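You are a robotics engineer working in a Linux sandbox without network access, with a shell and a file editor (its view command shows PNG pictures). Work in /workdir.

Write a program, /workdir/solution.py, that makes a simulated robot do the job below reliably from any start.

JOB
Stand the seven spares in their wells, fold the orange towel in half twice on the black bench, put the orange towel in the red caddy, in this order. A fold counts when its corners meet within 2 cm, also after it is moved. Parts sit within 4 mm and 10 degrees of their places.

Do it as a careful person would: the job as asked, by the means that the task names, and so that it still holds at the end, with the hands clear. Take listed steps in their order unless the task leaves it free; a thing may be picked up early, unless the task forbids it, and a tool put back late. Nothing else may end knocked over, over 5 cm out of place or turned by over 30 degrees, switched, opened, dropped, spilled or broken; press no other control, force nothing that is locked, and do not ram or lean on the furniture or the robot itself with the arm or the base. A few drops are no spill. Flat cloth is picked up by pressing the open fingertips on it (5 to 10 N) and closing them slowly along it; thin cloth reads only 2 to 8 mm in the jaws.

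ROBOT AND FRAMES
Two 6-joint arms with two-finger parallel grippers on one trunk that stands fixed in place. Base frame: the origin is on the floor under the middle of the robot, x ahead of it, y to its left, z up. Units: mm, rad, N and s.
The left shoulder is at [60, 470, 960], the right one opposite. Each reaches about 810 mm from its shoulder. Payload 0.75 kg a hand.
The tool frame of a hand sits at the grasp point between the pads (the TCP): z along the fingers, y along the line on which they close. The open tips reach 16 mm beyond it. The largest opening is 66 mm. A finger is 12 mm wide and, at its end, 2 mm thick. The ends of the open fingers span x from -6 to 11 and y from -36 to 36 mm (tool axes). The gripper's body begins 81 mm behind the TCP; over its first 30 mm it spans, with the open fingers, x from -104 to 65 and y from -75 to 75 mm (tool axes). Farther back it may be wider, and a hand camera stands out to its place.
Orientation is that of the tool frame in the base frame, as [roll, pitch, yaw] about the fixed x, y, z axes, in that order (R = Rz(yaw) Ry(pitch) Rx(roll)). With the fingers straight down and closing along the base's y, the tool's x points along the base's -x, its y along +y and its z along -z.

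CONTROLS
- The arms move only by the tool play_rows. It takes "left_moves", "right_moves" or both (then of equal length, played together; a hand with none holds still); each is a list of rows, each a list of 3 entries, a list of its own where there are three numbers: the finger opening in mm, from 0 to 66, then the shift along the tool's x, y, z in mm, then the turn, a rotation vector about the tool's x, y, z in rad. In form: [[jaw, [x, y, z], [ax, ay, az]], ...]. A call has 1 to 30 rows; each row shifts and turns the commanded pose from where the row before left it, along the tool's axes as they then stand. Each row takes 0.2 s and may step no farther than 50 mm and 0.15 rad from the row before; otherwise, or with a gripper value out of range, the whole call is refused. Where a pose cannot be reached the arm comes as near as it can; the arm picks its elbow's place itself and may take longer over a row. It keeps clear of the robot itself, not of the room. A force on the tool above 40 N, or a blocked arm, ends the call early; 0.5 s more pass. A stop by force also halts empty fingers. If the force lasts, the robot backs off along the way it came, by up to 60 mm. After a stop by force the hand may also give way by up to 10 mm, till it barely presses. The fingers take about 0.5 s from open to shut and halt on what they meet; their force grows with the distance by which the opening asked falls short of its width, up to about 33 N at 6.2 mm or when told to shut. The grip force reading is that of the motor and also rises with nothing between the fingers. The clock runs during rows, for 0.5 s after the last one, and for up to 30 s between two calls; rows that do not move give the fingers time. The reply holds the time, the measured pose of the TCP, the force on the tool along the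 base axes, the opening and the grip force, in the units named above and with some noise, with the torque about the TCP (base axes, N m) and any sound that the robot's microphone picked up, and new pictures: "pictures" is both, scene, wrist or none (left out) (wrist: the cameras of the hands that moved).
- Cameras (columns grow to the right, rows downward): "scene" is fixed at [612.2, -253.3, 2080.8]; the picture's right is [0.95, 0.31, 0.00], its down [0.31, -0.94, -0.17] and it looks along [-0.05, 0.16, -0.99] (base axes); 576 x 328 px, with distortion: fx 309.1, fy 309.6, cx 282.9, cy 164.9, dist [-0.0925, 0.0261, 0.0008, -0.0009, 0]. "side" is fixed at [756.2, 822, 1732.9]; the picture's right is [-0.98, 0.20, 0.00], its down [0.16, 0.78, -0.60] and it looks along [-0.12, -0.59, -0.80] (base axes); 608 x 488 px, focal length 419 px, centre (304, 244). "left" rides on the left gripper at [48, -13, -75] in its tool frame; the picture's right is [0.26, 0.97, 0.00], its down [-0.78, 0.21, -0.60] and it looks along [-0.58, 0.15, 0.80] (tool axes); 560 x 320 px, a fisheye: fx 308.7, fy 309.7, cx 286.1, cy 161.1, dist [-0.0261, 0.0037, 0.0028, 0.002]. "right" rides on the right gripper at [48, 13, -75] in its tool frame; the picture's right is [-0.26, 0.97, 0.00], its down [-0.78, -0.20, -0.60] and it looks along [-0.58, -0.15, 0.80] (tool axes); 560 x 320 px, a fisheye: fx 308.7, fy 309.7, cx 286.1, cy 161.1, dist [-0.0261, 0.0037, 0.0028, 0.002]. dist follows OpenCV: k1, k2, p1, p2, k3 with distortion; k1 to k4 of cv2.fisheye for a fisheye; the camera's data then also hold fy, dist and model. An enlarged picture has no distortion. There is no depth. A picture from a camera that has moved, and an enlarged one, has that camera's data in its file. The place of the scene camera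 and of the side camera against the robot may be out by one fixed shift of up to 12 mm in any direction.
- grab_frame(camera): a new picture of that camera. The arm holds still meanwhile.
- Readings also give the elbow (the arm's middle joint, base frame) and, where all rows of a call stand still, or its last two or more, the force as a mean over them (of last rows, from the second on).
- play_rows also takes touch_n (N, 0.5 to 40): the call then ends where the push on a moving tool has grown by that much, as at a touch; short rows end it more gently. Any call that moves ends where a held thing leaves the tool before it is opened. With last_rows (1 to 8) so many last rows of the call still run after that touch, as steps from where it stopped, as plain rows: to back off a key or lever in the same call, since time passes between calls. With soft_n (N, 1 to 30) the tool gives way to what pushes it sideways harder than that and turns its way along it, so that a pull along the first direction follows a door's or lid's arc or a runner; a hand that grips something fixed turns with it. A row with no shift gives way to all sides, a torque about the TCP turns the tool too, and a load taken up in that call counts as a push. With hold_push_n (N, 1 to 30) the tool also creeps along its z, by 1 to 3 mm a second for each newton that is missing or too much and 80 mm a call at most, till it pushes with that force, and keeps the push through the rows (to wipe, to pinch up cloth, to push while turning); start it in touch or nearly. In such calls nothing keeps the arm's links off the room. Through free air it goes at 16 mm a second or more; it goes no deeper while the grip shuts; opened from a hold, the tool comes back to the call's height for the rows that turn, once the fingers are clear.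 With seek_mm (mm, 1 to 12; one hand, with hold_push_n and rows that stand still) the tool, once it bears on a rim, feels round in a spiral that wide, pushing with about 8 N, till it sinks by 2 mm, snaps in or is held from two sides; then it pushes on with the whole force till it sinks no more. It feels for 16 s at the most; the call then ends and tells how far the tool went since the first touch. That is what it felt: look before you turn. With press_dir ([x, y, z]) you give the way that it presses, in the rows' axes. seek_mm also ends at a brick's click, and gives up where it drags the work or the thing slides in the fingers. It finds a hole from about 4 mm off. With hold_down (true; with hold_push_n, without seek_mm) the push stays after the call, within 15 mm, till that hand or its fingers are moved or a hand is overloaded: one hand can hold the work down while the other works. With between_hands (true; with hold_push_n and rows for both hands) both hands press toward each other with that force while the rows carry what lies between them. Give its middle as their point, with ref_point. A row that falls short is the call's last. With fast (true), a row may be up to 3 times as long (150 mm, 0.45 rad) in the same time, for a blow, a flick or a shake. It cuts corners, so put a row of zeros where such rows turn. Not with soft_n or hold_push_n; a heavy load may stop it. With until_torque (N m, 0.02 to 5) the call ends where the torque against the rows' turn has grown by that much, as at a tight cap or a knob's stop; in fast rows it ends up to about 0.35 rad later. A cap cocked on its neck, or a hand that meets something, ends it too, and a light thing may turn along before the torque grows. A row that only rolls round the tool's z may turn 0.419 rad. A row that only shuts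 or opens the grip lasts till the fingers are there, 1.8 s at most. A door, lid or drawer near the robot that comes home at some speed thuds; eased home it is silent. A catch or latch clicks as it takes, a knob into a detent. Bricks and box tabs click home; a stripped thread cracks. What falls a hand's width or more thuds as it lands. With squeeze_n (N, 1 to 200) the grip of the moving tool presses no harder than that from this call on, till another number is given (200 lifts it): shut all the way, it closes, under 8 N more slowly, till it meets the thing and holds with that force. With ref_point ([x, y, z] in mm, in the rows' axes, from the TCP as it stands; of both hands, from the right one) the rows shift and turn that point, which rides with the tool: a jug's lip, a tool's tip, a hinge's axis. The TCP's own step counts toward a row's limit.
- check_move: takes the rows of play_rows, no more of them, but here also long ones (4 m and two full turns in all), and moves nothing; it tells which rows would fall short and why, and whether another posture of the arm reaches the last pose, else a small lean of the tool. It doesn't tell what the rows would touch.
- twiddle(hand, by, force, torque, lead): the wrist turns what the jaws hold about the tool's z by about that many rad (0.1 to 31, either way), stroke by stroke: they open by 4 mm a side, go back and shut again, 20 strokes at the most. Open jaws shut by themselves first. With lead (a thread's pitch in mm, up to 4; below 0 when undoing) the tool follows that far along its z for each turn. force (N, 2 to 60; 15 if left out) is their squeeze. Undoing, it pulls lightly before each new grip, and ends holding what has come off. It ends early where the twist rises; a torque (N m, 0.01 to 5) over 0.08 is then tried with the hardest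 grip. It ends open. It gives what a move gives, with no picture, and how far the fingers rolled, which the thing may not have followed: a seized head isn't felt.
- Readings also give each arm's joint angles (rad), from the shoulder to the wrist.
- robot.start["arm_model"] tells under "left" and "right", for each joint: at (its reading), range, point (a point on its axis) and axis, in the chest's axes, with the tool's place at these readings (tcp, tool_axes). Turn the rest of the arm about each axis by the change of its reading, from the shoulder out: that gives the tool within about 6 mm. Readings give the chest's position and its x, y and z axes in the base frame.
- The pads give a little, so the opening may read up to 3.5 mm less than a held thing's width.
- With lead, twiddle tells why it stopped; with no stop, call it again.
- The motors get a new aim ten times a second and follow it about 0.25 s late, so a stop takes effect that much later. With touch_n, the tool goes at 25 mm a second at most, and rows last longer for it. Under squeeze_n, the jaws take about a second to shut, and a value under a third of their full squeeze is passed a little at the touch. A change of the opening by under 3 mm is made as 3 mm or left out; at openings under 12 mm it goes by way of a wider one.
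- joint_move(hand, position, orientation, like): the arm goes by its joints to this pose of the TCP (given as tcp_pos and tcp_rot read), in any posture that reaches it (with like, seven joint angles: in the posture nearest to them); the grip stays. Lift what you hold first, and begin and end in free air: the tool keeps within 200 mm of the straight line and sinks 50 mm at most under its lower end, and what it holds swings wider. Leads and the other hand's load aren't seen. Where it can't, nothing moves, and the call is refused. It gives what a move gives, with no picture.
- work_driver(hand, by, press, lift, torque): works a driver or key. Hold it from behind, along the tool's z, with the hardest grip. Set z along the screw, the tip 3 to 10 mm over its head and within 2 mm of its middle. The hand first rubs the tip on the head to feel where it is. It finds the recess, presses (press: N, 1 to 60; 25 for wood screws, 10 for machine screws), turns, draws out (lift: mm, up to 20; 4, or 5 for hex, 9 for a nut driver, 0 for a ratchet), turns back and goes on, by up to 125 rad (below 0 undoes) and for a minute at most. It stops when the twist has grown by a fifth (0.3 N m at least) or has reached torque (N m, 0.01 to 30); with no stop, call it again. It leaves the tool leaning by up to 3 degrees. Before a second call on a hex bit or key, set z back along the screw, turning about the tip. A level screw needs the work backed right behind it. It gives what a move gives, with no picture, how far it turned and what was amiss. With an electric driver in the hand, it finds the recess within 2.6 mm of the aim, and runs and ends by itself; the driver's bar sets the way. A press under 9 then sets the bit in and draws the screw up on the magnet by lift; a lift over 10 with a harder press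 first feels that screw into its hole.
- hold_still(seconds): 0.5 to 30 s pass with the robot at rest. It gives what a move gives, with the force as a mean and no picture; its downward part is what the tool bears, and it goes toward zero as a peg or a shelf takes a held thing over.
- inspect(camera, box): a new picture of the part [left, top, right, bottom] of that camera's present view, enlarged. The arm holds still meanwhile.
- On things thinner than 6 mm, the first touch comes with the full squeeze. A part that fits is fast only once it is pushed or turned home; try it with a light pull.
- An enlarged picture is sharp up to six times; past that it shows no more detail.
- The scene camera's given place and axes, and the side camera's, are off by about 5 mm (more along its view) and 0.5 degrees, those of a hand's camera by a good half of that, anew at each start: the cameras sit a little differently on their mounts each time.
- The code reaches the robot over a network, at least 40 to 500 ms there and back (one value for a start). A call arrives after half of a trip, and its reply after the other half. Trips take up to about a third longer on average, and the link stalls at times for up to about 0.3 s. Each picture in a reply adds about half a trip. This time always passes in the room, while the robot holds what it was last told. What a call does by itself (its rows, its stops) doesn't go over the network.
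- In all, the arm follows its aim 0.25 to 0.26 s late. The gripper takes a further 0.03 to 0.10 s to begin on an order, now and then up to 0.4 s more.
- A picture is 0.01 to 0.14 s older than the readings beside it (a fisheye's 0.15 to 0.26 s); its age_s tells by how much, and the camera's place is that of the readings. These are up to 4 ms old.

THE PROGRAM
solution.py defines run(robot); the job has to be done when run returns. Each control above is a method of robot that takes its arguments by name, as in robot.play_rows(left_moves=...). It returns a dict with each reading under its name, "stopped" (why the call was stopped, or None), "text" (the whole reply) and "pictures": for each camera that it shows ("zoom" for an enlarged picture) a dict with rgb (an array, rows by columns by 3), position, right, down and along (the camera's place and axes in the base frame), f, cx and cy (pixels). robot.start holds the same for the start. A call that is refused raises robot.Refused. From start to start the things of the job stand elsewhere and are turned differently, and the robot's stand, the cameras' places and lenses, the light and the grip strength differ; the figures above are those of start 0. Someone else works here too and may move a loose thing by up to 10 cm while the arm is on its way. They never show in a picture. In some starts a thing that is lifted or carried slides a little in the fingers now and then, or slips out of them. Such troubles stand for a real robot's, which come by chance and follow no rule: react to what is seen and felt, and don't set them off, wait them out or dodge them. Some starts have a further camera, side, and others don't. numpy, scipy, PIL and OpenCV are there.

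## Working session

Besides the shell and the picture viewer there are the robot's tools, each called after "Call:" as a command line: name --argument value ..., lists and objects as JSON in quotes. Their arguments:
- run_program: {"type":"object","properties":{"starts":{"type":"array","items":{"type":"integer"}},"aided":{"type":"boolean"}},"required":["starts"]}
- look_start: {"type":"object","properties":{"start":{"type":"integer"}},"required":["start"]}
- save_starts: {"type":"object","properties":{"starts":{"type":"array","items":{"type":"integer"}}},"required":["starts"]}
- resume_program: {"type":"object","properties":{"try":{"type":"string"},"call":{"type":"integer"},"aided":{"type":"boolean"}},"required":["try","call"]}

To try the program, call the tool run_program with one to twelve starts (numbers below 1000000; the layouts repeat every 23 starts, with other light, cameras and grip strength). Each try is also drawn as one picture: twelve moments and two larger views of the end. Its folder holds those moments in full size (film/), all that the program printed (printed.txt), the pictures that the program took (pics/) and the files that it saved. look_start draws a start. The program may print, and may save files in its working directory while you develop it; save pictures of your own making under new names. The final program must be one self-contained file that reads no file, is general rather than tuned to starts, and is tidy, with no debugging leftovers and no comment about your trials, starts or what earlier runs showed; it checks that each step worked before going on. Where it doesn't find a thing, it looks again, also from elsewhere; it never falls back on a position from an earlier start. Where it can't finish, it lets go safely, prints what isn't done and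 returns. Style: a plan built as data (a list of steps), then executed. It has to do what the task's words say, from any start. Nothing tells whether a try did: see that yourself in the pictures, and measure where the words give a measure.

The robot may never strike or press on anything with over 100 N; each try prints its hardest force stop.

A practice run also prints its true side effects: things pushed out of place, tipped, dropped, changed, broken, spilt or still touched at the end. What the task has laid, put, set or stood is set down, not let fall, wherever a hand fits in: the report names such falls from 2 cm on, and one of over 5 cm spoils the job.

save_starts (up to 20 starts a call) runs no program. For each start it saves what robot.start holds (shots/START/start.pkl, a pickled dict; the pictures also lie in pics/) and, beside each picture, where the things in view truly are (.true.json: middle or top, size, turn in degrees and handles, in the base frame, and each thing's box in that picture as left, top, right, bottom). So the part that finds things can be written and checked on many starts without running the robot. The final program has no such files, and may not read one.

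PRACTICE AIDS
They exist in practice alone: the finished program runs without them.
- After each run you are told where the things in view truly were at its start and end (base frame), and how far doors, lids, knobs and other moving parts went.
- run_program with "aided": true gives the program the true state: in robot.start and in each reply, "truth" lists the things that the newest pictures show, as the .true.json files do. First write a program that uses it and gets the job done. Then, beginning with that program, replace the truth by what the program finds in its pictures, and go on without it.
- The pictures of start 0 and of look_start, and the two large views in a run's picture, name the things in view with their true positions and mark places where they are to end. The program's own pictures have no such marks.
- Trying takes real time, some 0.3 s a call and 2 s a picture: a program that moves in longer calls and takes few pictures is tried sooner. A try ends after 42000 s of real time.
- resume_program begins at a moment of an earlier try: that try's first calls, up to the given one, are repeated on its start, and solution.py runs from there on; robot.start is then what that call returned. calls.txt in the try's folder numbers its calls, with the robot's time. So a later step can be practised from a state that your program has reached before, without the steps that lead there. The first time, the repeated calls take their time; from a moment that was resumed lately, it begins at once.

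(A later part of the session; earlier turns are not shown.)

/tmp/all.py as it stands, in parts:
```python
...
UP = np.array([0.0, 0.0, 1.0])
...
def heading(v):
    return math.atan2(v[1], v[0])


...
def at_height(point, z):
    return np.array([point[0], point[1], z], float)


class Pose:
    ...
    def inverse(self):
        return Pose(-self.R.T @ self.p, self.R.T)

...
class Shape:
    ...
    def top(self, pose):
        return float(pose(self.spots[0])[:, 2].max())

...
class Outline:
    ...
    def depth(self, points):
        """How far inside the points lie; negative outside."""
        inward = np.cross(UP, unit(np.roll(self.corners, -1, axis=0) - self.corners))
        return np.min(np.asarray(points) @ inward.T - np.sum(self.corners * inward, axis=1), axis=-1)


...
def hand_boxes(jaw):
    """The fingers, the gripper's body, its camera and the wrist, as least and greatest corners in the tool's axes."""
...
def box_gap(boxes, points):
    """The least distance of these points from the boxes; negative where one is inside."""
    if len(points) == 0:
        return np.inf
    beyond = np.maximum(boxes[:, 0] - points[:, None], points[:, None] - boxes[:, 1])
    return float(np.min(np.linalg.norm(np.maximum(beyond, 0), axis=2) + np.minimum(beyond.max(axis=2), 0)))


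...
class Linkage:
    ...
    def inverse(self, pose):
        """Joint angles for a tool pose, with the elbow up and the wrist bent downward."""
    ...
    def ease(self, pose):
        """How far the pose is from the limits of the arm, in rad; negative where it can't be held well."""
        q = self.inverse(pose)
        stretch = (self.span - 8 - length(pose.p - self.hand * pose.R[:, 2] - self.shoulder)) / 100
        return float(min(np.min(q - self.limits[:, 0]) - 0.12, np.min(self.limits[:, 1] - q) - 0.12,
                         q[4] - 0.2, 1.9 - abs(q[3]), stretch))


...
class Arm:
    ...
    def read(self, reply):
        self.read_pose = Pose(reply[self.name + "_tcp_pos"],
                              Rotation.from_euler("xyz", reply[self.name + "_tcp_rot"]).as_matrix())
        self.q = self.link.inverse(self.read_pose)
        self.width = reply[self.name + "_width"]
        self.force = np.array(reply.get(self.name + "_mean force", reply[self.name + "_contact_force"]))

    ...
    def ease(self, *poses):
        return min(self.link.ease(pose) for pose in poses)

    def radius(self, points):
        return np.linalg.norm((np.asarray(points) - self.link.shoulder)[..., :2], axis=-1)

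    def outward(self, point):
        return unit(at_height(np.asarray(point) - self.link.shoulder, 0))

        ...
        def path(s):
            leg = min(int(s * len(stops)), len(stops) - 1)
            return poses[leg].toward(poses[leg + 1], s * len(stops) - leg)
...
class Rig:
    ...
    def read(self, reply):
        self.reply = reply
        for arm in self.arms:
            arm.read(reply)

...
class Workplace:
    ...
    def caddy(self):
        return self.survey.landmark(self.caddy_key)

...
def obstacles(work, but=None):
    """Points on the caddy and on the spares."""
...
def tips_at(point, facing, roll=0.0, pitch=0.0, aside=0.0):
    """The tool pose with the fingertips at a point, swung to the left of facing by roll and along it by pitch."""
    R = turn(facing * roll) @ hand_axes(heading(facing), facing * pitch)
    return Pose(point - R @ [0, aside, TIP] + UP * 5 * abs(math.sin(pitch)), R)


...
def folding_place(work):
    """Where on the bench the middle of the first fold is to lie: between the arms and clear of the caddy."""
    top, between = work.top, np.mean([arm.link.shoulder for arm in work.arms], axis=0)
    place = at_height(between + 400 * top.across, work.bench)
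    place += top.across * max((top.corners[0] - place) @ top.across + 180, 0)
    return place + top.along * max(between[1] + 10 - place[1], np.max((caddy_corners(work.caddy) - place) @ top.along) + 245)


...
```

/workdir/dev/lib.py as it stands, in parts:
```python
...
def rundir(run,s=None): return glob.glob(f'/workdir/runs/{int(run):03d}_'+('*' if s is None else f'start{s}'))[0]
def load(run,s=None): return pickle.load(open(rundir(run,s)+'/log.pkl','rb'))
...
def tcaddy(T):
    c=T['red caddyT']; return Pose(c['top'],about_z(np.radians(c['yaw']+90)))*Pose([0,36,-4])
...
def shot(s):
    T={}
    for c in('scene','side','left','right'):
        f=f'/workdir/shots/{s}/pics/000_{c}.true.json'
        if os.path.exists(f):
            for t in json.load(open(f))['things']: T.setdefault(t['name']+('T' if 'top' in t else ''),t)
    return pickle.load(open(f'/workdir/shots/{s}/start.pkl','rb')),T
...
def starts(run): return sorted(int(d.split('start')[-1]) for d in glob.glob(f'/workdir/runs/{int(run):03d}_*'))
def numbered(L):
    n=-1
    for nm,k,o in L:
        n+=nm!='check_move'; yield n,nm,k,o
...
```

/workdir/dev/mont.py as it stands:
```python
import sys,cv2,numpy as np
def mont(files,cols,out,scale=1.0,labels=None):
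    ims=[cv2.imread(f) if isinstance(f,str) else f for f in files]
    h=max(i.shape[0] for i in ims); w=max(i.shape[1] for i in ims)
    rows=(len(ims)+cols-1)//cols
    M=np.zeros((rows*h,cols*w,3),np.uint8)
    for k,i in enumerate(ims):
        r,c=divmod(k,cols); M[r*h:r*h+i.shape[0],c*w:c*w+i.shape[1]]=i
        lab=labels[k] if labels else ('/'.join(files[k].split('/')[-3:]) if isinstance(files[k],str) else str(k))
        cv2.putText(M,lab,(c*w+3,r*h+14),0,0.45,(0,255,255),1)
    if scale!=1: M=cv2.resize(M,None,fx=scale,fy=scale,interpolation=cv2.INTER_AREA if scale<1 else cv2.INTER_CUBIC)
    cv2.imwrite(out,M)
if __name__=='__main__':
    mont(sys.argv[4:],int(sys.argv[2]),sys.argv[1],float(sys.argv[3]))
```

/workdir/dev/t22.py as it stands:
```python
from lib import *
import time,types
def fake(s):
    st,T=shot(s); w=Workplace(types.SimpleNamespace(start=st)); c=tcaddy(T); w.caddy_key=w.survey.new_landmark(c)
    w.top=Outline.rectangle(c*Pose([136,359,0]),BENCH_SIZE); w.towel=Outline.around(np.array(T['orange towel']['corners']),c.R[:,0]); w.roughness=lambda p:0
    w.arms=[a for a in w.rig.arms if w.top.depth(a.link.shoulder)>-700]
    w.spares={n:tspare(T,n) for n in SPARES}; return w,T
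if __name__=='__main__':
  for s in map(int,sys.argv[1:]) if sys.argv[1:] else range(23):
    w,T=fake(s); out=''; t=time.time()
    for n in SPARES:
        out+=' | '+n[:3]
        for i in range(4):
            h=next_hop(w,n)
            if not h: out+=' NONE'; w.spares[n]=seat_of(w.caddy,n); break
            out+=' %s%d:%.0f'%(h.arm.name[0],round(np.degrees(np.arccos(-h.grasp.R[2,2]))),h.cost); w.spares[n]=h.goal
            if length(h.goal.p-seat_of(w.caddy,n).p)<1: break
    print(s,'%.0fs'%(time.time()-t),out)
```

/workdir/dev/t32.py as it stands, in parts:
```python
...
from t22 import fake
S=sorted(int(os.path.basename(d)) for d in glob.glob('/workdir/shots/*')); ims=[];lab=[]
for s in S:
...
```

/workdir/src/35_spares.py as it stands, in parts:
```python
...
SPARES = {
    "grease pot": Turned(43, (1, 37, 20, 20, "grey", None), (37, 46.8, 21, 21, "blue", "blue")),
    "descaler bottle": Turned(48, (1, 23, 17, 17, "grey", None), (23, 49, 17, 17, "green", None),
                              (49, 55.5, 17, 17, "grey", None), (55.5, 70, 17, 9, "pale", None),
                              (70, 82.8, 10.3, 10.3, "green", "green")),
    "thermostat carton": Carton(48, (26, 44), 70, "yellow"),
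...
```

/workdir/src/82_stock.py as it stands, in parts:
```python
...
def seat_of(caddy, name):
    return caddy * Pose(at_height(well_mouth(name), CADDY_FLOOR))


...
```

```bash
cd /workdir && sed -n 60,150p src/35_spares.py | grep -A22 "^SPARES"; grep -n "RACK_TOP\|WELL_DEPTH" src/30_caddy.py | head -5; cat > dev/t70.py <<'E'
from lib import *
import types
def ck(run,s,which):
    d=rundir(run,s); txt=open(d+'/notes.txt').read()
    m=re.findall(r'CHECKPOINT (\d+)',txt.split('STEP fold the towel in half along')[0])
    class U(pickle.Unpickler):
        def persistent_load(s,i): return None if i=='ROBOT' else globals()[i]
    return U(open(f'{d}/ck{m[-1]}.pkl','rb')).load(),txt
if __name__=='__main__':
  for run in sys.argv[1:]:
    for s in starts(run):
        try: w,txt=ck(run,s,0)
        except Exception as e: continue
        m=re.search(r'\[(\d+)\] pressed',txt)
        if not m: continue
        L=load(run,s)
        for n,nm,k,o in numbered(L):
            if n==int(m[1]):
                w.rig.read(o); a=w.rig.arms[1]; P=a.pose; b=hand_boxes(50)
                gaps={nm[:4]:round(box_gap(b,P.inverse()(p(SPARES[nm].spots[0])))) for nm,p in w.spares.items()}
                print(run,s,s%23,'pitch %.2f'%math.acos(-P.R[2,2]),'in caddy',w.caddy.inverse()(P.p).round(),{k:v for k,v in gaps.items() if v<12})
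E
cd dev; python3 t70.py 60 64 67 68
```

```text
SPARES = {
    "grease pot": Turned(43, (1, 37, 20, 20, "grey", None), (37, 46.8, 21, 21, "blue", "blue")),
    "descaler bottle": Turned(48, (1, 23, 17, 17, "grey", None), (23, 49, 17, 17, "green", None),
                              (49, 55.5, 17, 17, "grey", None), (55.5, 70, 17, 9, "pale", None),
                              (70, 82.8, 10.3, 10.3, "green", "green")),
    "thermostat carton": Carton(48, (26, 44), 70, "yellow"),
    "drain valve": Turned(42, (1, 26, 14, 14, "yellow", None), (26, 38, 14.8, 14.8, "yellow", "yellow"),
                          (38, 47.5, 3, 3, "yellow", None), (47.5, 53.5, 15, 15, "red", None),
                          (53.5, 56, 15, 13.1, "red", "red"), clearness=0.75),
    "anode rod": Turned(54, (1, 83.2, 11, 11, "grey", "pale"), (83.2, 95.5, 3, 3, "grey", "pale"), clearness=0.85),
    "sealant stick": Turned(46, (1, 52, 13, 13, "red", None), (52, 71, 12.5, 12.5, "grey", "grey")),
    "lamp carton": Carton(42, (22, 22), 55, "blue"),
}


5:CADDY_FLOOR, RACK_TOP, CADDY_RIM, RIM_RADIUS = 4.0, 25.0, 30.0, 1.25
6:RACK_EDGE, WELL_ROW, WELL_DEPTH = 75.0, 110.5, RACK_TOP - CADDY_FLOOR
20:    return np.array([WELLS[name][0], WELL_ROW, RACK_TOP])
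34:    edges.append(line_edge([-158, RACK_EDGE, RACK_TOP], [158, RACK_EDGE, RACK_TOP], 8))
65:        for y, z, weight in ((RACK_EDGE + gap, RACK_TOP, -1.0),
60 5 5 pitch 0.01 in caddy [ 49. 227.  18.] {}
60 50 4 pitch 0.00 in caddy [ 12. 210.  18.] {}
60 121 6 pitch 0.00 in caddy [-24. 203.  18.] {}
60 122 7 pitch 0.00 in caddy [ 23. 206.  18.] {}
60 125 10 pitch 0.01 in caddy [-26. 229.  19.] {}
60 127 12 pitch 0.01 in caddy [-33. 228.  18.] {}
60 129 14 pitch 0.00 in caddy [-46. 252.  19.] {}
60 131 16 pitch 0.00 in caddy [ 24. 213.  18.] {}
60 133 18 pitch 0.00 in caddy [  5. 240.  18.] {}
64 5 5 pitch 0.00 in caddy [ 45. 224.  18.] {}
64 47 1 pitch 0.00 in caddy [-62. 243.  19.] {}
64 127 12 pitch 0.01 in caddy [-35. 232.  18.] {}
64 131 16 pitch 0.00 in caddy [ 22. 213.  18.] {}
64 140 2 pitch 0.00 in caddy [ 11. 217.  18.] {}
64 141 3 pitch 0.00 in caddy [ 24. 235.  18.] {}
64 146 8 pitch 0.10 in caddy [-14. 210.  17.] {}
64 147 9 pitch 0.00 in caddy [ 22. 216.  18.] {}
64 149 11 pitch 0.20 in caddy [ 23. 208.  20.] {'anod': 5, 'ther': 2, 'drai': 10}
67 138 0 pitch 0.00 in caddy [-13. 209.  18.] {}
67 151 13 pitch 0.20 in caddy [ 18. 217.  19.] {'ther': 7}
67 153 15 pitch 0.01 in caddy [ 27. 212.  17.] {}
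67 155 17 pitch 0.01 in caddy [ -7. 208.  17.] {}
67 157 19 pitch 0.01 in caddy [-39. 251.  18.] {}
67 158 20 pitch 0.00 in caddy [ 15. 241.  19.] {}
67 160 22 pitch 0.00 in caddy [-60. 216.  18.] {}
68 144 6 pitch 0.00 in caddy [-29. 201.  18.] {}
68 152 14 pitch 0.05 in caddy [-48. 249.  19.] {}
68 156 18 pitch 0.01 in caddy [  2. 240.  18.] {}
68 162 1 pitch 0.00 in caddy [-59. 242.  17.] {}
68 164 3 pitch 0.01 in caddy [ 22. 232.  18.] {}
68 165 4 pitch 0.56 in caddy [ 17. 207.  25.] {'desc': -15, 'ther': -13, 'drai': -11, 'anod': -12}
68 168 7 pitch 0.01 in caddy [ 21. 204.  18.] {}
68 171 10 pitch 0.00 in caddy [-31. 228.  18.] {}
68 173 12 pitch 0.01 in caddy [-37. 230.  18.] {}
68 177 16 pitch 0.00 in caddy [ 20. 213.  18.] {}
```

```bash
cd /workdir/dev && cat > t71.py <<'E'
from t70 import *
import t22
def report(w,label):
    towel=w.towel; across,along=w.top.across,w.top.along; out=''
    for arm,sign,corners in ((w.arms[0],-1,towel.corners[[3,2]]),(w.arms[1],1,towel.corners[:2])):
        inward=sign*towel.along; hold=at_height(corners.mean(0),w.bench)+27*inward
        e=[[round(arm.ease(tips_at(hold+h*UP,inward,0,p)),2) for p in (0,.2,.4)] for h in (2,170)]
        out+=f' {arm.name[0]} r={arm.radius(hold):.0f} ang={math.degrees(heading(inward)-heading(arm.outward(hold))):.0f} {e}'
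    print(label,out)
w,_=ck(68,165,0); report(w,165)
w,_=ck(60,50,0); report(w,50)
for s in sorted(int(os.path.basename(d)) for d in glob.glob('/workdir/shots/*')):
    if s%23 in (4,8,11,13,14,0,19):
        w,T=t22.fake(s); report(w,(s,s%23))
E
python3 t71.py; ls ../shots | wc -l
```

```text
165  l r=538 ang=-58 [[0.22, 0.28, 0.31], [0.32, 0.5, 0.56]] r r=611 ang=60 [[-0.18, -0.05, 0.04], [-0.38, -0.18, 0.02]]
50  l r=451 ang=-52 [[0.43, 0.45, 0.37], [0.72, 0.79, 0.76]] r r=532 ang=55 [[0.2, 0.27, 0.3], [0.42, 0.52, 0.58]]
(0, 0)  l r=524 ang=-54 [[0.24, 0.3, 0.34], [0.46, 0.55, 0.62]] r r=544 ang=58 [[0.17, 0.24, 0.27], [0.3, 0.47, 0.53]]
(4, 4)  l r=448 ang=-51 [[0.45, 0.44, 0.36], [0.73, 0.81, 0.76]] r r=531 ang=55 [[0.21, 0.28, 0.31], [0.42, 0.53, 0.59]]
(8, 8)  l r=462 ang=-57 [[0.43, 0.48, 0.46], [0.7, 0.77, 0.81]] r r=565 ang=53 [[0.1, 0.19, 0.24], [0.07, 0.32, 0.48]]
(11, 11)  l r=521 ang=-52 [[0.26, 0.33, 0.36], [0.48, 0.57, 0.64]] r r=582 ang=63 [[0.01, 0.1, 0.14], [-0.09, 0.1, 0.28]]
(13, 13)  l r=476 ang=-59 [[0.36, 0.41, 0.42], [0.63, 0.7, 0.74]] r r=588 ang=54 [[-0.05, 0.07, 0.13], [-0.11, 0.13, 0.37]]
(14, 14)  l r=387 ang=-50 [[0.49, 0.33, 0.28], [0.9, 0.84, 0.73]] r r=559 ang=53 [[0.13, 0.21, 0.26], [0.13, 0.37, 0.5]]
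(19, 19)  l r=511 ang=-64 [[0.3, 0.34, 0.36], [0.52, 0.59, 0.62]] r r=476 ang=41 [[0.4, 0.47, 0.33], [0.65, 0.75, 0.74]]
(23, 0)  l r=524 ang=-54 [[0.24, 0.31, 0.34], [0.46, 0.56, 0.62]] r r=544 ang=58 [[0.17, 0.24, 0.27], [0.3, 0.47, 0.53]]
(27, 4)  l r=448 ang=-51 [[0.45, 0.44, 0.36], [0.73, 0.81, 0.76]] r r=531 ang=54 [[0.21, 0.28, 0.31], [0.42, 0.53, 0.59]]
(31, 8)  l r=462 ang=-57 [[0.43, 0.47, 0.46], [0.7, 0.76, 0.81]] r r=565 ang=53 [[0.1, 0.19, 0.24], [0.08, 0.33, 0.48]]
(34, 11)  l r=521 ang=-52 [[0.26, 0.33, 0.36], [0.48, 0.57, 0.64]] r r=582 ang=63 [[0.01, 0.1, 0.14], [-0.09, 0.1, 0.28]]
(36, 13)  l r=476 ang=-59 [[0.4, 0.44, 0.46], [0.65, 0.72, 0.76]] r r=588 ang=54 [[-0.02, 0.1, 0.16], [-0.15, 0.09, 0.33]]
(37, 14)  l r=387 ang=-50 [[0.48, 0.32, 0.27], [0.91, 0.82, 0.71]] r r=559 ang=53 [[0.12, 0.2, 0.25], [0.14, 0.39, 0.5]]
(100, 8)  l r=462 ang=-57 [[0.42, 0.47, 0.45], [0.69, 0.76, 0.8]] r r=565 ang=53 [[0.09, 0.19, 0.23], [0.09, 0.34, 0.48]]
(103, 11)  l r=521 ang=-52 [[0.27, 0.34, 0.38], [0.48, 0.58, 0.65]] r r=582 ang=63 [[0.02, 0.1, 0.14], [-0.1, 0.08, 0.26]]
(105, 13)  l r=476 ang=-59 [[0.39, 0.44, 0.45], [0.65, 0.71, 0.76]] r r=588 ang=54 [[-0.03, 0.1, 0.16], [-0.15, 0.09, 0.33]]
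(106, 14)  l r=387 ang=-50 [[0.48, 0.33, 0.28], [0.91, 0.83, 0.72]] r r=559 ang=53 [[0.12, 0.21, 0.25], [0.14, 0.38, 0.5]]
(111, 19)  l r=510 ang=-64 [[0.27, 0.31, 0.32], [0.51, 0.57, 0.61]] r r=477 ang=41 [[0.36, 0.43, 0.3], [0.63, 0.73, 0.69]]
(115, 0)  l r=524 ang=-54 [[0.25, 0.31, 0.35], [0.47, 0.56, 0.62]] r r=543 ang=58 [[0.18, 0.25, 0.28], [0.29, 0.47, 0.53]]
(119, 4)  l r=448 ang=-51 [[0.44, 0.43, 0.35], [0.73, 0.81, 0.75]] r r=531 ang=55 [[0.21, 0.27, 0.3], [0.43, 0.52, 0.58]]
60
```

```bash
cd /workdir/dev && cat > t72.py <<'E'
from t70 import *
rows={}
for d in sorted(glob.glob('/workdir/runs/0[4-6]*')):
    s=int(d.split('start')[-1])
    if s in rows.get(s%23,{}) or not os.path.exists(d+'/ck3.pkl'): continue
    class U(pickle.Unpickler):
        def persistent_load(s,i): return None if i=='ROBOT' else globals()[i]
    try: w=U(open(d+'/ck3.pkl','rb')).load()
    except Exception: continue
    rows.setdefault(s%23,{})[s]=(*w.caddy.p[:2].round().astype(int),round(math.degrees(heading(w.caddy.R[:,0]))))
for d in glob.glob('/workdir/shots/*'):
    s=int(os.path.basename(d)); c=tcaddy(shot(s)[1]); rows.setdefault(s%23,{})[s]=(*c.p[:2].round().astype(int),round(math.degrees(heading(c.R[:,0]))))
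for l in sorted(rows): print(l,' '.join('%d:(%d,%d,%d)'%(s,*v) for s,v in sorted(rows[l].items())))
E
python3 t72.py
```

```text
0 0:(514,-379,-2) 23:(514,-379,-2) 115:(514,-379,-2) 138:(511,-384,-3)
1 1:(527,-327,5) 24:(527,-327,5) 47:(525,-328,5) 116:(527,-327,5) 162:(534,-329,5)
2 2:(385,-378,-1) 25:(435,-379,-1) 117:(435,-379,-1) 140:(444,-368,-1)
3 3:(446,-358,-2) 26:(446,-358,-2) 118:(446,-358,-2) 141:(441,-356,-2) 164:(448,-356,-2)
4 4:(458,-336,1) 27:(458,-336,1) 50:(473,-331,1) 119:(458,-336,1) 165:(559,-328,1)
5 5:(375,-379,-4) 28:(376,-379,-4)
6 6:(428,-369,-4) 29:(428,-369,-4) 121:(421,-363,-3) 144:(429,-371,-4)
7 7:(429,-362,-2) 30:(429,-362,-2) 122:(425,-351,-2) 168:(445,-358,-2)
8 8:(523,-311,6) 31:(523,-311,6) 100:(523,-311,6) 146:(531,-312,6)
9 9:(490,-370,2) 32:(490,-370,2) 101:(490,-370,2) 147:(495,-372,1)
10 10:(531,-318,6) 33:(531,-318,6) 102:(531,-318,6) 125:(531,-328,7) 171:(527,-323,6)
11 11:(526,-359,2) 34:(526,-359,2) 103:(526,-359,2) 149:(528,-358,1)
12 12:(395,-410,-6) 35:(395,-410,-6) 104:(445,-416,-6) 127:(393,-404,-6) 173:(398,-413,-7)
13 13:(512,-313,5) 36:(512,-313,5) 105:(512,-313,5) 128:(530,-303,5)
14 14:(526,-313,7) 37:(526,-313,7) 106:(526,-313,7) 129:(531,-309,6) 152:(525,-302,6)
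15 15:(486,-317,4) 38:(436,-320,4) 107:(436,-320,4) 153:(424,-324,3)
16 16:(453,-435,-4) 39:(453,-434,-4) 108:(453,-434,-4) 131:(450,-431,-4) 177:(450,-436,-4)
17 17:(462,-343,1) 109:(462,-343,1) 155:(471,-352,1)
18 18:(410,-371,-4) 110:(510,-378,-4) 133:(414,-378,-3) 156:(410,-377,-4)
19 19:(444,-418,-5) 111:(444,-418,-5) 157:(454,-427,-5)
20 20:(385,-369,-2) 112:(385,-369,-2) 158:(390,-368,-2)
21 21:(161,-979,-48) 113:(416,-359,-3)
22 22:(519,-385,1) 114:(519,-385,1) 160:(516,-393,1)
```

Call:
save_starts --starts '[1000,1001,1002,1003,1004,1005,1006,1007,1008,1009,1010,1011,1012,1013,1014,1015,1016,1017,1018,1019]'

```text
shots/1000: start.pkl, pics/000_scene.true.json, pics/000_right.true.json, pics/000_left.true.json, pics/000_side.true.json
shots/1001: start.pkl, pics/000_scene.true.json, pics/000_right.true.json, pics/000_left.true.json, pics/000_side.true.json
shots/1002: start.pkl, pics/000_scene.true.json, pics/000_right.true.json, pics/000_left.true.json, pics/000_side.true.json
shots/1003: start.pkl, pics/000_scene.true.json, pics/000_right.true.json, pics/000_left.true.json, pics/000_side.true.json
shots/1004: start.pkl, pics/000_scene.true.json, pics/000_right.true.json, pics/000_left.true.json, pics/000_side.true.json
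shots/1005: start.pkl, pics/000_scene.true.json, pics/000_right.true.json, pics/000_left.true.json, pics/000_side.true.json
shots/1006: start.pkl, pics/000_scene.true.json, pics/000_right.true.json, pics/000_left.true.json, pics/000_side.true.json
shots/1007: start.pkl, pics/000_scene.true.json, pics/000_right.true.json, pics/000_left.true.json, pics/000_side.true.json
shots/1008: start.pkl, pics/000_scene.true.json, pics/000_right.true.json, pics/000_left.true.json, pics/000_side.true.json
shots/1009: start.pkl, pics/000_scene.true.json, pics/000_right.true.json, pics/000_left.true.json, pics/000_side.true.json
shots/1010: start.pkl, pics/000_scene.true.json, pics/000_right.true.json, pics/000_left.true.json, pics/000_side.true.json
shots/1011: start.pkl, pics/000_scene.true.json, pics/000_right.true.json, pics/000_left.true.json, pics/000_side.true.json
shots/1012: start.pkl, pics/000_scene.true.json, pics/000_right.true.json, pics/000_left.true.json, pics/000_side.true.json
shots/1013: start.pkl, pics/000_scene.true.json, pics/000_right.true.json, pics/000_left.true.json, pics/000_side.true.json
shots/1014: start.pkl, pics/000_scene.true.json, pics/000_right.true.json, pics/000_left.true.json, pics/000_side.true.json
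shots/1015: start.pkl, pics/000_scene.true.json, pics/000_right.true.json, pics/000_left.true.json, pics/000_side.true.json
shots/1016: start.pkl, pics/000_scene.true.json, pics/000_right.true.json, pics/000_left.true.json, pics/000_side.true.json
shots/1017: start.pkl, pics/000_scene.true.json, pics/000_right.true.json, pics/000_left.true.json, pics/000_side.true.json
shots/1018: start.pkl, pics/000_scene.true.json, pics/000_right.true.json, pics/000_left.true.json, pics/000_side.true.json
shots/1019: start.pkl, pics/000_scene.true.json, pics/000_right.true.json, pics/000_left.true.json, pics/000_side.true.json
```

Call:
save_starts --starts '[1020,1021,1022,1023,1024,1025,1026,1027,1028,1029,1030,1031,1032,1033,1034,1035,1036,1037,1038,1039]'

```text
shots/1020: start.pkl, pics/000_scene.true.json, pics/000_right.true.json, pics/000_left.true.json, pics/000_side.true.json
shots/1021: start.pkl, pics/000_scene.true.json, pics/000_right.true.json, pics/000_left.true.json, pics/000_side.true.json
shots/1022: start.pkl, pics/000_scene.true.json, pics/000_right.true.json, pics/000_left.true.json, pics/000_side.true.json
shots/1023: start.pkl, pics/000_scene.true.json, pics/000_right.true.json, pics/000_left.true.json, pics/000_side.true.json
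shots/1024: start.pkl, pics/000_scene.true.json, pics/000_right.true.json, pics/000_left.true.json, pics/000_side.true.json
shots/1025: start.pkl, pics/000_scene.true.json, pics/000_right.true.json, pics/000_left.true.json, pics/000_side.true.json
shots/1026: start.pkl, pics/000_scene.true.json, pics/000_right.true.json, pics/000_left.true.json, pics/000_side.true.json
shots/1027: start.pkl, pics/000_scene.true.json, pics/000_right.true.json, pics/000_left.true.json, pics/000_side.true.json
shots/1028: start.pkl, pics/000_scene.true.json, pics/000_right.true.json, pics/000_left.true.json, pics/000_side.true.json
shots/1029: start.pkl, pics/000_scene.true.json, pics/000_right.true.json, pics/000_left.true.json, pics/000_side.true.json
shots/1030: start.pkl, pics/000_scene.true.json, pics/000_right.true.json, pics/000_left.true.json, pics/000_side.true.json
shots/1031: start.pkl, pics/000_scene.true.json, pics/000_right.true.json, pics/000_left.true.json, pics/000_side.true.json
shots/1032: start.pkl, pics/000_scene.true.json, pics/000_right.true.json, pics/000_left.true.json, pics/000_side.true.json
shots/1033: start.pkl, pics/000_scene.true.json, pics/000_right.true.json, pics/000_left.true.json, pics/000_side.true.json
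shots/1034: start.pkl, pics/000_scene.true.json, pics/000_right.true.json, pics/000_left.true.json, pics/000_side.true.json
shots/1035: start.pkl, pics/000_scene.true.json, pics/000_right.true.json, pics/000_left.true.json, pics/000_side.true.json
shots/1036: start.pkl, pics/000_scene.true.json, pics/000_right.true.json, pics/000_left.true.json, pics/000_side.true.json
shots/1037: start.pkl, pics/000_scene.true.json, pics/000_right.true.json, pics/000_left.true.json, pics/000_side.true.json
shots/1038: start.pkl, pics/000_scene.true.json, pics/000_right.true.json, pics/000_left.true.json, pics/000_side.true.json
shots/1039: start.pkl, pics/000_scene.true.json, pics/000_right.true.json, pics/000_left.true.json, pics/000_side.true.json
```

Call:
save_starts --starts '[1040,1041,1042,1043,1044,1045,1046,1047,1048,1049,1050,1051,1052,1053,1054,1055,1056,1057,1058,1059]'

```text
shots/1040: start.pkl, pics/000_scene.true.json, pics/000_right.true.json, pics/000_left.true.json, pics/000_side.true.json
shots/1041: start.pkl, pics/000_scene.true.json, pics/000_right.true.json, pics/000_left.true.json, pics/000_side.true.json
shots/1042: start.pkl, pics/000_scene.true.json, pics/000_right.true.json, pics/000_left.true.json, pics/000_side.true.json
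shots/1043: start.pkl, pics/000_scene.true.json, pics/000_right.true.json, pics/000_left.true.json, pics/000_side.true.json
shots/1044: start.pkl, pics/000_scene.true.json, pics/000_right.true.json, pics/000_left.true.json, pics/000_side.true.json
shots/1045: start.pkl, pics/000_scene.true.json, pics/000_right.true.json, pics/000_left.true.json, pics/000_side.true.json
shots/1046: start.pkl, pics/000_scene.true.json, pics/000_right.true.json, pics/000_left.true.json, pics/000_side.true.json
shots/1047: start.pkl, pics/000_scene.true.json, pics/000_right.true.json, pics/000_left.true.json, pics/000_side.true.json
shots/1048: start.pkl, pics/000_scene.true.json, pics/000_right.true.json, pics/000_left.true.json, pics/000_side.true.json
shots/1049: start.pkl, pics/000_scene.true.json, pics/000_right.true.json, pics/000_left.true.json, pics/000_side.true.json
shots/1050: start.pkl, pics/000_scene.true.json, pics/000_right.true.json, pics/000_left.true.json, pics/000_side.true.json
shots/1051: start.pkl, pics/000_scene.true.json, pics/000_right.true.json, pics/000_left.true.json, pics/000_side.true.json
shots/1052: start.pkl, pics/000_scene.true.json, pics/000_right.true.json, pics/000_left.true.json, pics/000_side.true.json
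shots/1053: start.pkl, pics/000_scene.true.json, pics/000_right.true.json, pics/000_left.true.json, pics/000_side.true.json
shots/1054: start.pkl, pics/000_scene.true.json, pics/000_right.true.json, pics/000_left.true.json, pics/000_side.true.json
shots/1055: start.pkl, pics/000_scene.true.json, pics/000_right.true.json, pics/000_left.true.json, pics/000_side.true.json
shots/1056: start.pkl, pics/000_scene.true.json, pics/000_right.true.json, pics/000_left.true.json, pics/000_side.true.json
shots/1057: start.pkl, pics/000_scene.true.json, pics/000_right.true.json, pics/000_left.true.json, pics/000_side.true.json
shots/1058: start.pkl, pics/000_scene.true.json, pics/000_right.true.json, pics/000_left.true.json, pics/000_side.true.json
shots/1059: start.pkl, pics/000_scene.true.json, pics/000_right.true.json, pics/000_left.true.json, pics/000_side.true.json
```

Call:
save_starts --starts '[1060,1061,1062,1063,1064,1065,1066,1067,1068,1069,1070,1071,1072,1073,1074,1075,1076,1077,1078,1079]'

```text
shots/1060: start.pkl, pics/000_scene.true.json, pics/000_right.true.json, pics/000_left.true.json, pics/000_side.true.json
shots/1061: start.pkl, pics/000_scene.true.json, pics/000_right.true.json, pics/000_left.true.json, pics/000_side.true.json
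shots/1062: start.pkl, pics/000_scene.true.json, pics/000_right.true.json, pics/000_left.true.json, pics/000_side.true.json
shots/1063: start.pkl, pics/000_scene.true.json, pics/000_right.true.json, pics/000_left.true.json, pics/000_side.true.json
shots/1064: start.pkl, pics/000_scene.true.json, pics/000_right.true.json, pics/000_left.true.json, pics/000_side.true.json
shots/1065: start.pkl, pics/000_scene.true.json, pics/000_right.true.json, pics/000_left.true.json, pics/000_side.true.json
shots/1066: start.pkl, pics/000_scene.true.json, pics/000_right.true.json, pics/000_left.true.json, pics/000_side.true.json
shots/1067: start.pkl, pics/000_scene.true.json, pics/000_right.true.json, pics/000_left.true.json, pics/000_side.true.json
shots/1068: start.pkl, pics/000_scene.true.json, pics/000_right.true.json, pics/000_left.true.json, pics/000_side.true.json
shots/1069: start.pkl, pics/000_scene.true.json, pics/000_right.true.json, pics/000_left.true.json, pics/000_side.true.json
shots/1070: start.pkl, pics/000_scene.true.json, pics/000_right.true.json, pics/000_left.true.json, pics/000_side.true.json
shots/1071: start.pkl, pics/000_scene.true.json, pics/000_right.true.json, pics/000_left.true.json, pics/000_side.true.json
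shots/1072: start.pkl, pics/000_scene.true.json, pics/000_right.true.json, pics/000_left.true.json, pics/000_side.true.json
shots/1073: start.pkl, pics/000_scene.true.json, pics/000_right.true.json, pics/000_left.true.json, pics/000_side.true.json
shots/1074: start.pkl, pics/000_scene.true.json, pics/000_right.true.json, pics/000_left.true.json, pics/000_side.true.json
shots/1075: start.pkl, pics/000_scene.true.json, pics/000_right.true.json, pics/000_left.true.json, pics/000_side.true.json
shots/1076: start.pkl, pics/000_scene.true.json, pics/000_right.true.json, pics/000_left.true.json, pics/000_side.true.json
shots/1077: start.pkl, pics/000_scene.true.json, pics/000_right.true.json, pics/000_left.true.json, pics/000_side.true.json
shots/1078: start.pkl, pics/000_scene.true.json, pics/000_right.true.json, pics/000_left.true.json, pics/000_side.true.json
shots/1079: start.pkl, pics/000_scene.true.json, pics/000_right.true.json, pics/000_left.true.json, pics/000_side.true.json
```

Call:
save_starts --starts '[1080,1081,1082,1083,1084,1085,1086,1087,1088,1089,1090,1091,1092,1093,1094,1095,1096,1097,1098,1099]'

```text
shots/1080: start.pkl, pics/000_scene.true.json, pics/000_right.true.json, pics/000_left.true.json, pics/000_side.true.json
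shots/1081: start.pkl, pics/000_scene.true.json, pics/000_right.true.json, pics/000_left.true.json, pics/000_side.true.json
shots/1082: start.pkl, pics/000_scene.true.json, pics/000_right.true.json, pics/000_left.true.json, pics/000_side.true.json
shots/1083: start.pkl, pics/000_scene.true.json, pics/000_right.true.json, pics/000_left.true.json, pics/000_side.true.json
shots/1084: start.pkl, pics/000_scene.true.json, pics/000_right.true.json, pics/000_left.true.json, pics/000_side.true.json
shots/1085: start.pkl, pics/000_scene.true.json, pics/000_right.true.json, pics/000_left.true.json, pics/000_side.true.json
shots/1086: start.pkl, pics/000_scene.true.json, pics/000_right.true.json, pics/000_left.true.json, pics/000_side.true.json
shots/1087: start.pkl, pics/000_scene.true.json, pics/000_right.true.json, pics/000_left.true.json, pics/000_side.true.json
shots/1088: start.pkl, pics/000_scene.true.json, pics/000_right.true.json, pics/000_left.true.json, pics/000_side.true.json
shots/1089: start.pkl, pics/000_scene.true.json, pics/000_right.true.json, pics/000_left.true.json, pics/000_side.true.json
shots/1090: start.pkl, pics/000_scene.true.json, pics/000_right.true.json, pics/000_left.true.json, pics/000_side.true.json
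shots/1091: start.pkl, pics/000_scene.true.json, pics/000_right.true.json, pics/000_left.true.json, pics/000_side.true.json
shots/1092: start.pkl, pics/000_scene.true.json, pics/000_right.true.json, pics/000_left.true.json, pics/000_side.true.json
shots/1093: start.pkl, pics/000_scene.true.json, pics/000_right.true.json, pics/000_left.true.json, pics/000_side.true.json
shots/1094: start.pkl, pics/000_scene.true.json, pics/000_right.true.json, pics/000_left.true.json, pics/000_side.true.json
shots/1095: start.pkl, pics/000_scene.true.json, pics/000_right.true.json, pics/000_left.true.json, pics/000_side.true.json
shots/1096: start.pkl, pics/000_scene.true.json, pics/000_right.true.json, pics/000_left.true.json, pics/000_side.true.json
shots/1097: start.pkl, pics/000_scene.true.json, pics/000_right.true.json, pics/000_left.true.json, pics/000_side.true.json
shots/1098: start.pkl, pics/000_scene.true.json, pics/000_right.true.json, pics/000_left.true.json, pics/000_side.true.json
shots/1099: start.pkl, pics/000_scene.true.json, pics/000_right.true.json, pics/000_left.true.json, pics/000_side.true.json
```

Call:
save_starts --starts '[44,67,90,136,159,182,1102,1125,1148,1171]'

```text
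shots/44: start.pkl, pics/000_scene.true.json, pics/000_right.true.json, pics/000_left.true.json, pics/000_side.true.json
shots/67: start.pkl, pics/000_scene.true.json, pics/000_right.true.json, pics/000_left.true.json, pics/000_side.true.json
shots/90: start.pkl, pics/000_scene.true.json, pics/000_right.true.json, pics/000_left.true.json, pics/000_side.true.json
shots/136: start.pkl, pics/000_scene.true.json, pics/000_right.true.json, pics/000_left.true.json, pics/000_side.true.json
shots/159: start.pkl, pics/000_scene.true.json, pics/000_right.true.json, pics/000_left.true.json, pics/000_side.true.json
shots/182: start.pkl, pics/000_scene.true.json, pics/000_right.true.json, pics/000_left.true.json, pics/000_side.true.json
shots/1102: start.pkl, pics/000_scene.true.json, pics/000_right.true.json, pics/000_left.true.json, pics/000_side.true.json
shots/1125: start.pkl, pics/000_scene.true.json, pics/000_right.true.json, pics/000_left.true.json, pics/000_side.true.json
shots/1148: start.pkl, pics/000_scene.true.json, pics/000_right.true.json, pics/000_left.true.json, pics/000_side.true.json
shots/1171: start.pkl, pics/000_scene.true.json, pics/000_right.true.json, pics/000_left.true.json, pics/000_side.true.json
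```

```bash
cd /workdir/dev && cat > t73.py <<'E'
from lib import *
rows={}
for d in glob.glob('/workdir/shots/*'):
    s=int(os.path.basename(d)); c=tcaddy(shot(s)[1]); rows.setdefault(s%23,{}).setdefault((*(c.p[:2]/4).round().astype(int)*4,round(math.degrees(heading(c.R[:,0])))),[]).append(s)
for l in sorted(rows):
    print(l,' '.join('(%d,%d,%d)'%k+(str(sorted(v)) if len(v)<4 else 'x%d'%len(v)) for k,v in sorted(rows[l].items())))
E
python3 t73.py
```

```text
0 (516,-380,-2)x7
1 (528,-328,5)x7
2 (384,-380,-1)[2] (436,-380,-1)x6
3 (448,-360,-2)x7
4 (460,-336,1)x7
5 (376,-380,-4)x6
6 (428,-368,-4)x6
7 (428,-364,-2)x6
8 (524,-312,6)x7
9 (488,-372,2)x7
10 (532,-320,6)x7
11 (524,-360,2)x8
12 (396,-412,-6)x7 (444,-416,-6)[104]
13 (512,-312,5)x7 (612,-304,5)[1094]
14 (524,-312,7)x8
15 (436,-320,4)x7 (488,-316,4)[15]
16 (452,-436,-4)x8
17 (464,-344,1)x7
18 (408,-372,-4)x6 (508,-380,-4)[110]
19 (444,-420,-5)x6
20 (384,-368,-2)x6
21 (12,-1112,-48)x5 (160,-980,-48)[21] (416,-360,-3)x9 (680,800,87)[1079]
22 (520,-384,1)x6
```

```bash
cd /workdir/dev && cat > t74.py <<'E'
from lib import *
import t22
odd=[]
for d in glob.glob('/workdir/shots/*'):
    s=int(os.path.basename(d))
    if s%23==21 and abs(tcaddy(shot(s)[1]).p[1]+360)>100: odd.append(s)
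print(sorted(odd))
ims=[]
for s in (21,sorted(odd)[1],1079,1094):
    st,T=shot(s); ims.append(st['pictures']['scene']['rgb'][...,::-1]); w,T=t22.fake(s)
    for a in w.rig.arms:
        print(s,a.name,'depth %.0f'%w.top.depth(a.link.shoulder),'shoulder in caddy',w.caddy.inverse()(a.link.shoulder).round(),'towel r',a.radius(w.towel.corners).round(),'spares',[round(a.radius(p.p)) for p in w.spares.values()],'wells',[round(a.radius(seat_of(w.caddy,n).p)) for n in SPARES])
    print('  towel in caddy',w.caddy.inverse()(w.towel.corners)[:,:2].round().tolist())
w,T=t22.fake(113)
for a in w.rig.arms: print(w.caddy.inverse()(a.link.shoulder).round())
mont([cv2.resize(i,None,fx=1.35,fy=1.35) for i in ims],2,'/workdir/view/a.png',labels=list(map(str,(21,sorted(odd)[1],1079,1094))))
E
python3 t74.py
```

```text
[21, 44, 136, 159, 1056, 1079, 1148]
21 left depth -940 shoulder in caddy [-1144.   895.   219.] towel r [1234. 1438. 1268. 1030.] spares [1370, 1171, 1258, 1095, 1005, 1295, 1078] wells [1503, 1458, 1419, 1380, 1343, 1308, 1273]
21 right depth -242 shoulder in caddy [-446.  266.  219.] towel r [324. 569. 637. 432.] spares [724, 789, 668, 573, 488, 749, 488] wells [604, 553, 508, 463, 421, 382, 342]
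  towel in caddy [[-130.0, 192.0], [121.0, 210.0], [91.0, 608.0], [-160.0, 589.0]]
44 left depth -941 shoulder in caddy [-1145.  1094.   214.] towel r [1359. 1545. 1329. 1107.] spares [1426, 1188, 1311, 1150, 1069, 1336, 1148] wells [1617, 1575, 1539, 1503, 1469, 1437, 1406]
44 right depth -242 shoulder in caddy [-446.  465.  214.] towel r [419. 623. 557. 313.] spares [656, 641, 573, 444, 344, 645, 374] wells [684, 639, 600, 563, 529, 498, 468]
  towel in caddy [[-129.0, 191.0], [122.0, 210.0], [92.0, 608.0], [-159.0, 589.0]]
1079 left depth -159 shoulder in caddy [-363.  600.  210.] towel r [470. 621. 454. 203.] spares [557, 491, 460, 311, 207, 521, 260] wells [700, 663, 632, 604, 579, 557, 537]
1079 right depth -1097 shoulder in caddy [-1301.   551.   210.] towel r [1225. 1463. 1394. 1142.] spares [1496, 1373, 1398, 1243, 1141, 1454, 1200] wells [1505, 1455, 1410, 1365, 1323, 1282, 1241]
  towel in caddy [[-130.0, 192.0], [121.0, 211.0], [91.0, 608.0], [-160.0, 589.0]]
1094 left depth -278 shoulder in caddy [-482.  820.  218.] towel r [724. 884. 672. 440.] spares [528, 467, 528, 650, 432, 587, 334] wells [943, 909, 880, 853, 829, 808, 787]
1094 right depth -360 shoulder in caddy [-564. -116.  218.] towel r [ 552.  771. 1005.  849.] spares [1073, 1153, 947, 1141, 1040, 1129, 870] wells [738, 687, 643, 600, 558, 519, 480]
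  towel in caddy [[-111.0, 199.0], [142.0, 194.0], [149.0, 592.0], [-103.0, 597.0]]
[-399.  809.  226.]
[-350. -130.  226.]
```

View /workdir/view/a.png

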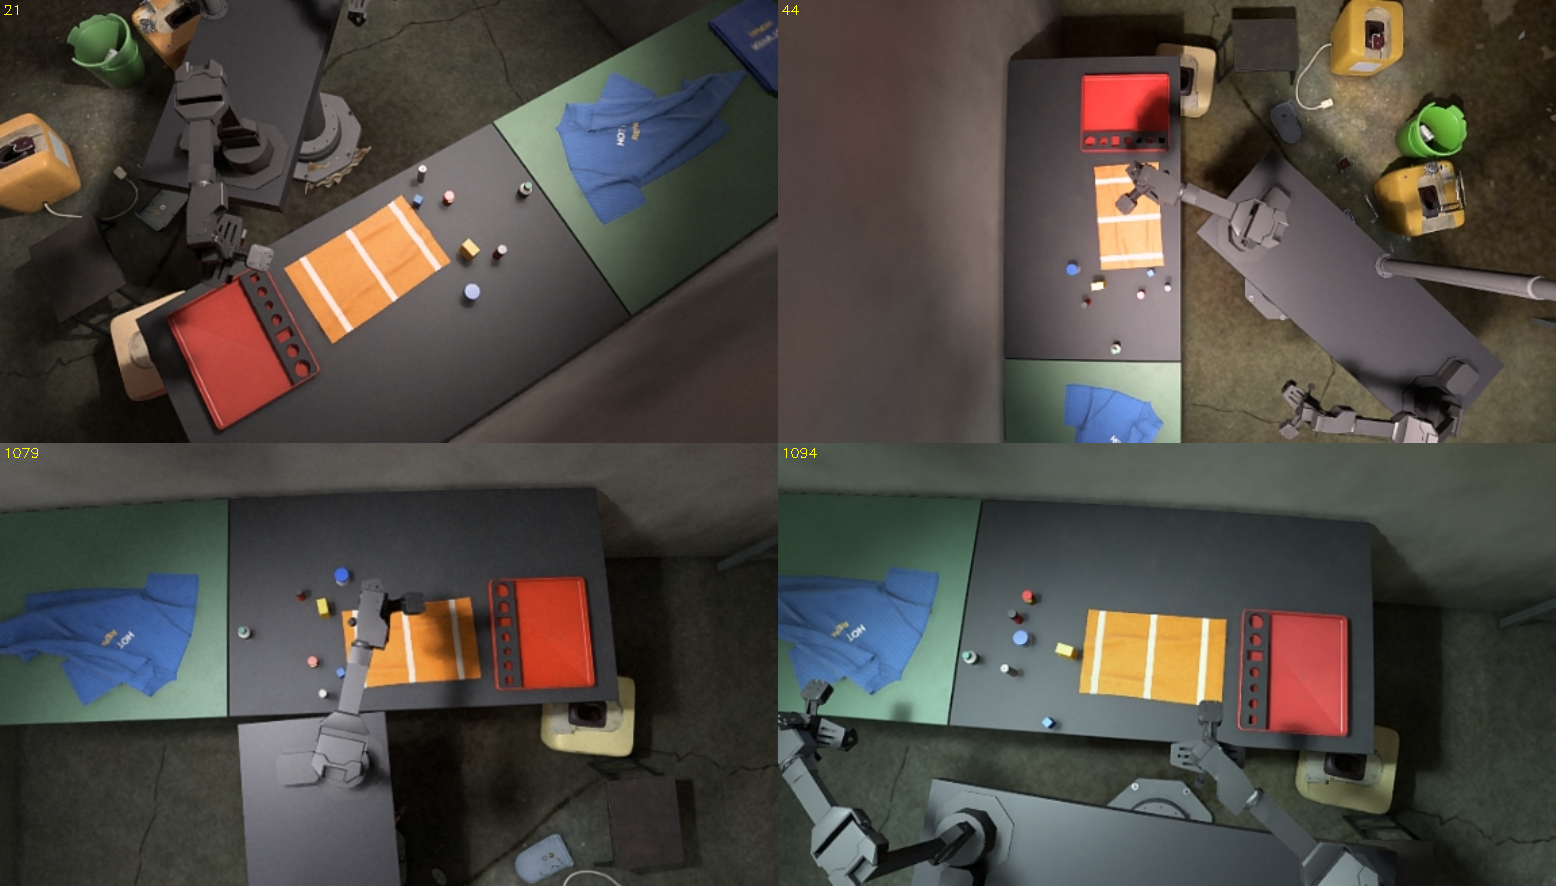

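```bash
cd /workdir/dev && python3 t22.py 1094 110 44 1079; cat > t75.py <<'E'
from t70 import *
import t22
def seated(s):
    w,T=t22.fake(s); w.spares={n:seat_of(w.caddy,n) for n in SPARES}; return w
if __name__=='__main__':
  for label,w in [(165,ck(68,165,0)[0])]+[(s,seated(s)) for s in (1094,110,11,13,6)]:
    towel=w.towel; arm=w.arms[1]; inward=towel.along; things=obstacles(w); b=hand_boxes(50)
    print(label,'room to edge',w.top.depth(towel.corners).round(), 'limits',arm.link.limits[1:3].ravel())
    for pull in (0,30,60,90):
        hold=at_height(towel.corners[:2].mean(0),w.bench+2)+27*inward-pull*w.top.across
        print('  ',pull,' '.join('%.1f:%.2f/%d'%(p,arm.ease(tips_at(hold,inward,0,p)),box_gap(b,tips_at(hold,inward,0,p).inverse()(things))) for p in (0,.1,.2,.3,.4,.6)))
        if label in (11,13,6,110): break
    across,along=w.top.across,w.top.along
    end=folding_place(w)-along*177
    print('  lay',w.caddy.inverse()(end).round(),' '.join('%.1f:%.2f/%d'%(p,min(arm.ease(tips_at(end+a*across+h*UP,along,r,p)) for a,h,r in ((0,8,.6),(25,25,.6),(25,150,0))),box_gap(b,tips_at(end+8*UP,along,.6,p).inverse()(things))) for p in (0,.1,.2,.3,.4,.6)))
E
python3 t75.py
```

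```text
1094 14s  | gre l30:2 l30:2 l30:2 l30:2 | des l0:1 l0:1 l0:1 l0:1 | the l0:1 l0:1 l0:1 l0:1 | dra l20:3 l20:2 l20:2 l20:2 | ano l0:1 l0:1 l0:1 l0:1 | sea l10:1 l0:1 l0:1 l0:1 | lam l0:1 l0:1 l0:1 l0:1
110 4s  | gre l20:2 r20:3 | des l20:2 r20:2 | the l30:5 r20:6 | dra l20:2 r20:3 | ano l20:2 r20:2 | sea l20:2 r20:2 | lam l20:2 r20:3
44 1s  | gre r40:4 | des r20:2 | the r10:2 | dra r0:2 | ano r0:1 | sea r20:3 | lam r0:2
1079 2s  | gre l40:5 | des l30:3 | the l30:4 | dra l10:3 | ano NONE | sea l0:1 | lam l0:3
165 room to edge [199. 226. 261. 182.] limits [-1.82  1.22  0.03  3.11]
   0 0.0:-0.18/18 0.1:-0.13/9 0.2:-0.05/1 0.3:0.00/-7 0.4:0.04/-13 0.6:0.06/-16
   30 0.0:-0.01/20 0.1:0.06/11 0.2:0.10/2 0.3:0.13/-5 0.4:0.15/-14 0.6:0.16/-16
   60 0.0:0.12/21 0.1:0.17/13 0.2:0.20/4 0.3:0.23/-4 0.4:0.24/-12 0.6:0.25/-16
   90 0.0:0.21/21 0.1:0.25/12 0.2:0.29/4 0.3:0.31/-4 0.4:0.32/-11 0.6:0.32/-16
  lay [-95. 220.   0.] 0.0:-0.56/16 0.1:-0.44/7 0.2:-0.32/-4 0.3:-0.21/-4 0.4:-0.22/-12 0.6:-0.04/-16
1094 room to edge [ 93. 334. 327. 101.] limits [-1.82  1.22  0.03  3.11]
   0 0.0:-0.74/28 0.1:-0.63/18 0.2:-0.52/9 0.3:-0.43/1 0.4:-0.34/-7 0.6:-0.25/-15
   30 0.0:-0.48/29 0.1:-0.37/20 0.2:-0.26/13 0.3:-0.21/5 0.4:-0.22/-4 0.6:-0.10/-16
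   60 0.0:-0.23/35 0.1:-0.19/27 0.2:-0.11/16 0.3:-0.04/4 0.4:0.00/-2 0.6:0.04/-16
   90 0.0:-0.09/35 0.1:-0.00/26 0.2:0.06/17 0.3:0.10/6 0.4:0.12/-3 0.6:0.15/-16
  lay [-24. 218.   0.] 0.0:-1.66/16 0.1:-1.57/10 0.2:-1.46/0 0.3:-1.36/-13 0.4:-1.25/-22 0.6:-1.02/-28
110 room to edge [ 74. 325. 305. 124.] limits [-1.82  1.22  0.03  3.11]
   0 0.0:0.07/42 0.1:0.14/34 0.2:0.19/26 0.3:0.23/16 0.4:0.26/5 0.6:0.29/-12
  lay [-24. 218.   0.] 0.0:-0.62/16 0.1:-0.51/10 0.2:-0.39/0 0.3:-0.27/-13 0.4:-0.23/-22 0.6:-0.09/-28
11 room to edge [105. 323. 325.  73.] limits [-1.82  1.22  0.03  3.11]
   0 0.0:0.01/20 0.1:0.06/10 0.2:0.10/1 0.3:0.12/-5 0.4:0.14/-11 0.6:0.14/-16
  lay [-24. 218.   0.] 0.0:-0.72/16 0.1:-0.62/10 0.2:-0.51/0 0.3:-0.40/-13 0.4:-0.29/-22 0.6:-0.26/-28
13 room to edge [ 94. 333. 327. 100.] limits [-1.82  1.22  0.03  3.11]
   0 0.0:-0.05/27 0.1:0.02/18 0.2:0.07/9 0.3:0.11/1 0.4:0.13/-7 0.6:0.15/-14
  lay [-23. 218.   0.] 0.0:-0.79/16 0.1:-0.68/10 0.2:-0.57/0 0.3:-0.46/-13 0.4:-0.34/-21 0.6:-0.28/-28
6 room to edge [ 52. 305. 280.  28.] limits [-1.82  1.22  0.03  3.11]
   0 0.0:0.41/13 0.1:0.45/5 0.2:0.47/-4 0.3:0.43/-9 0.4:0.39/-16 0.6:0.40/-16
  lay [  8. 218.   0.] 0.0:-0.21/16 0.1:-0.21/11 0.2:-0.10/3 0.3:-0.02/-4 0.4:0.03/-13 0.6:0.11/-22
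```

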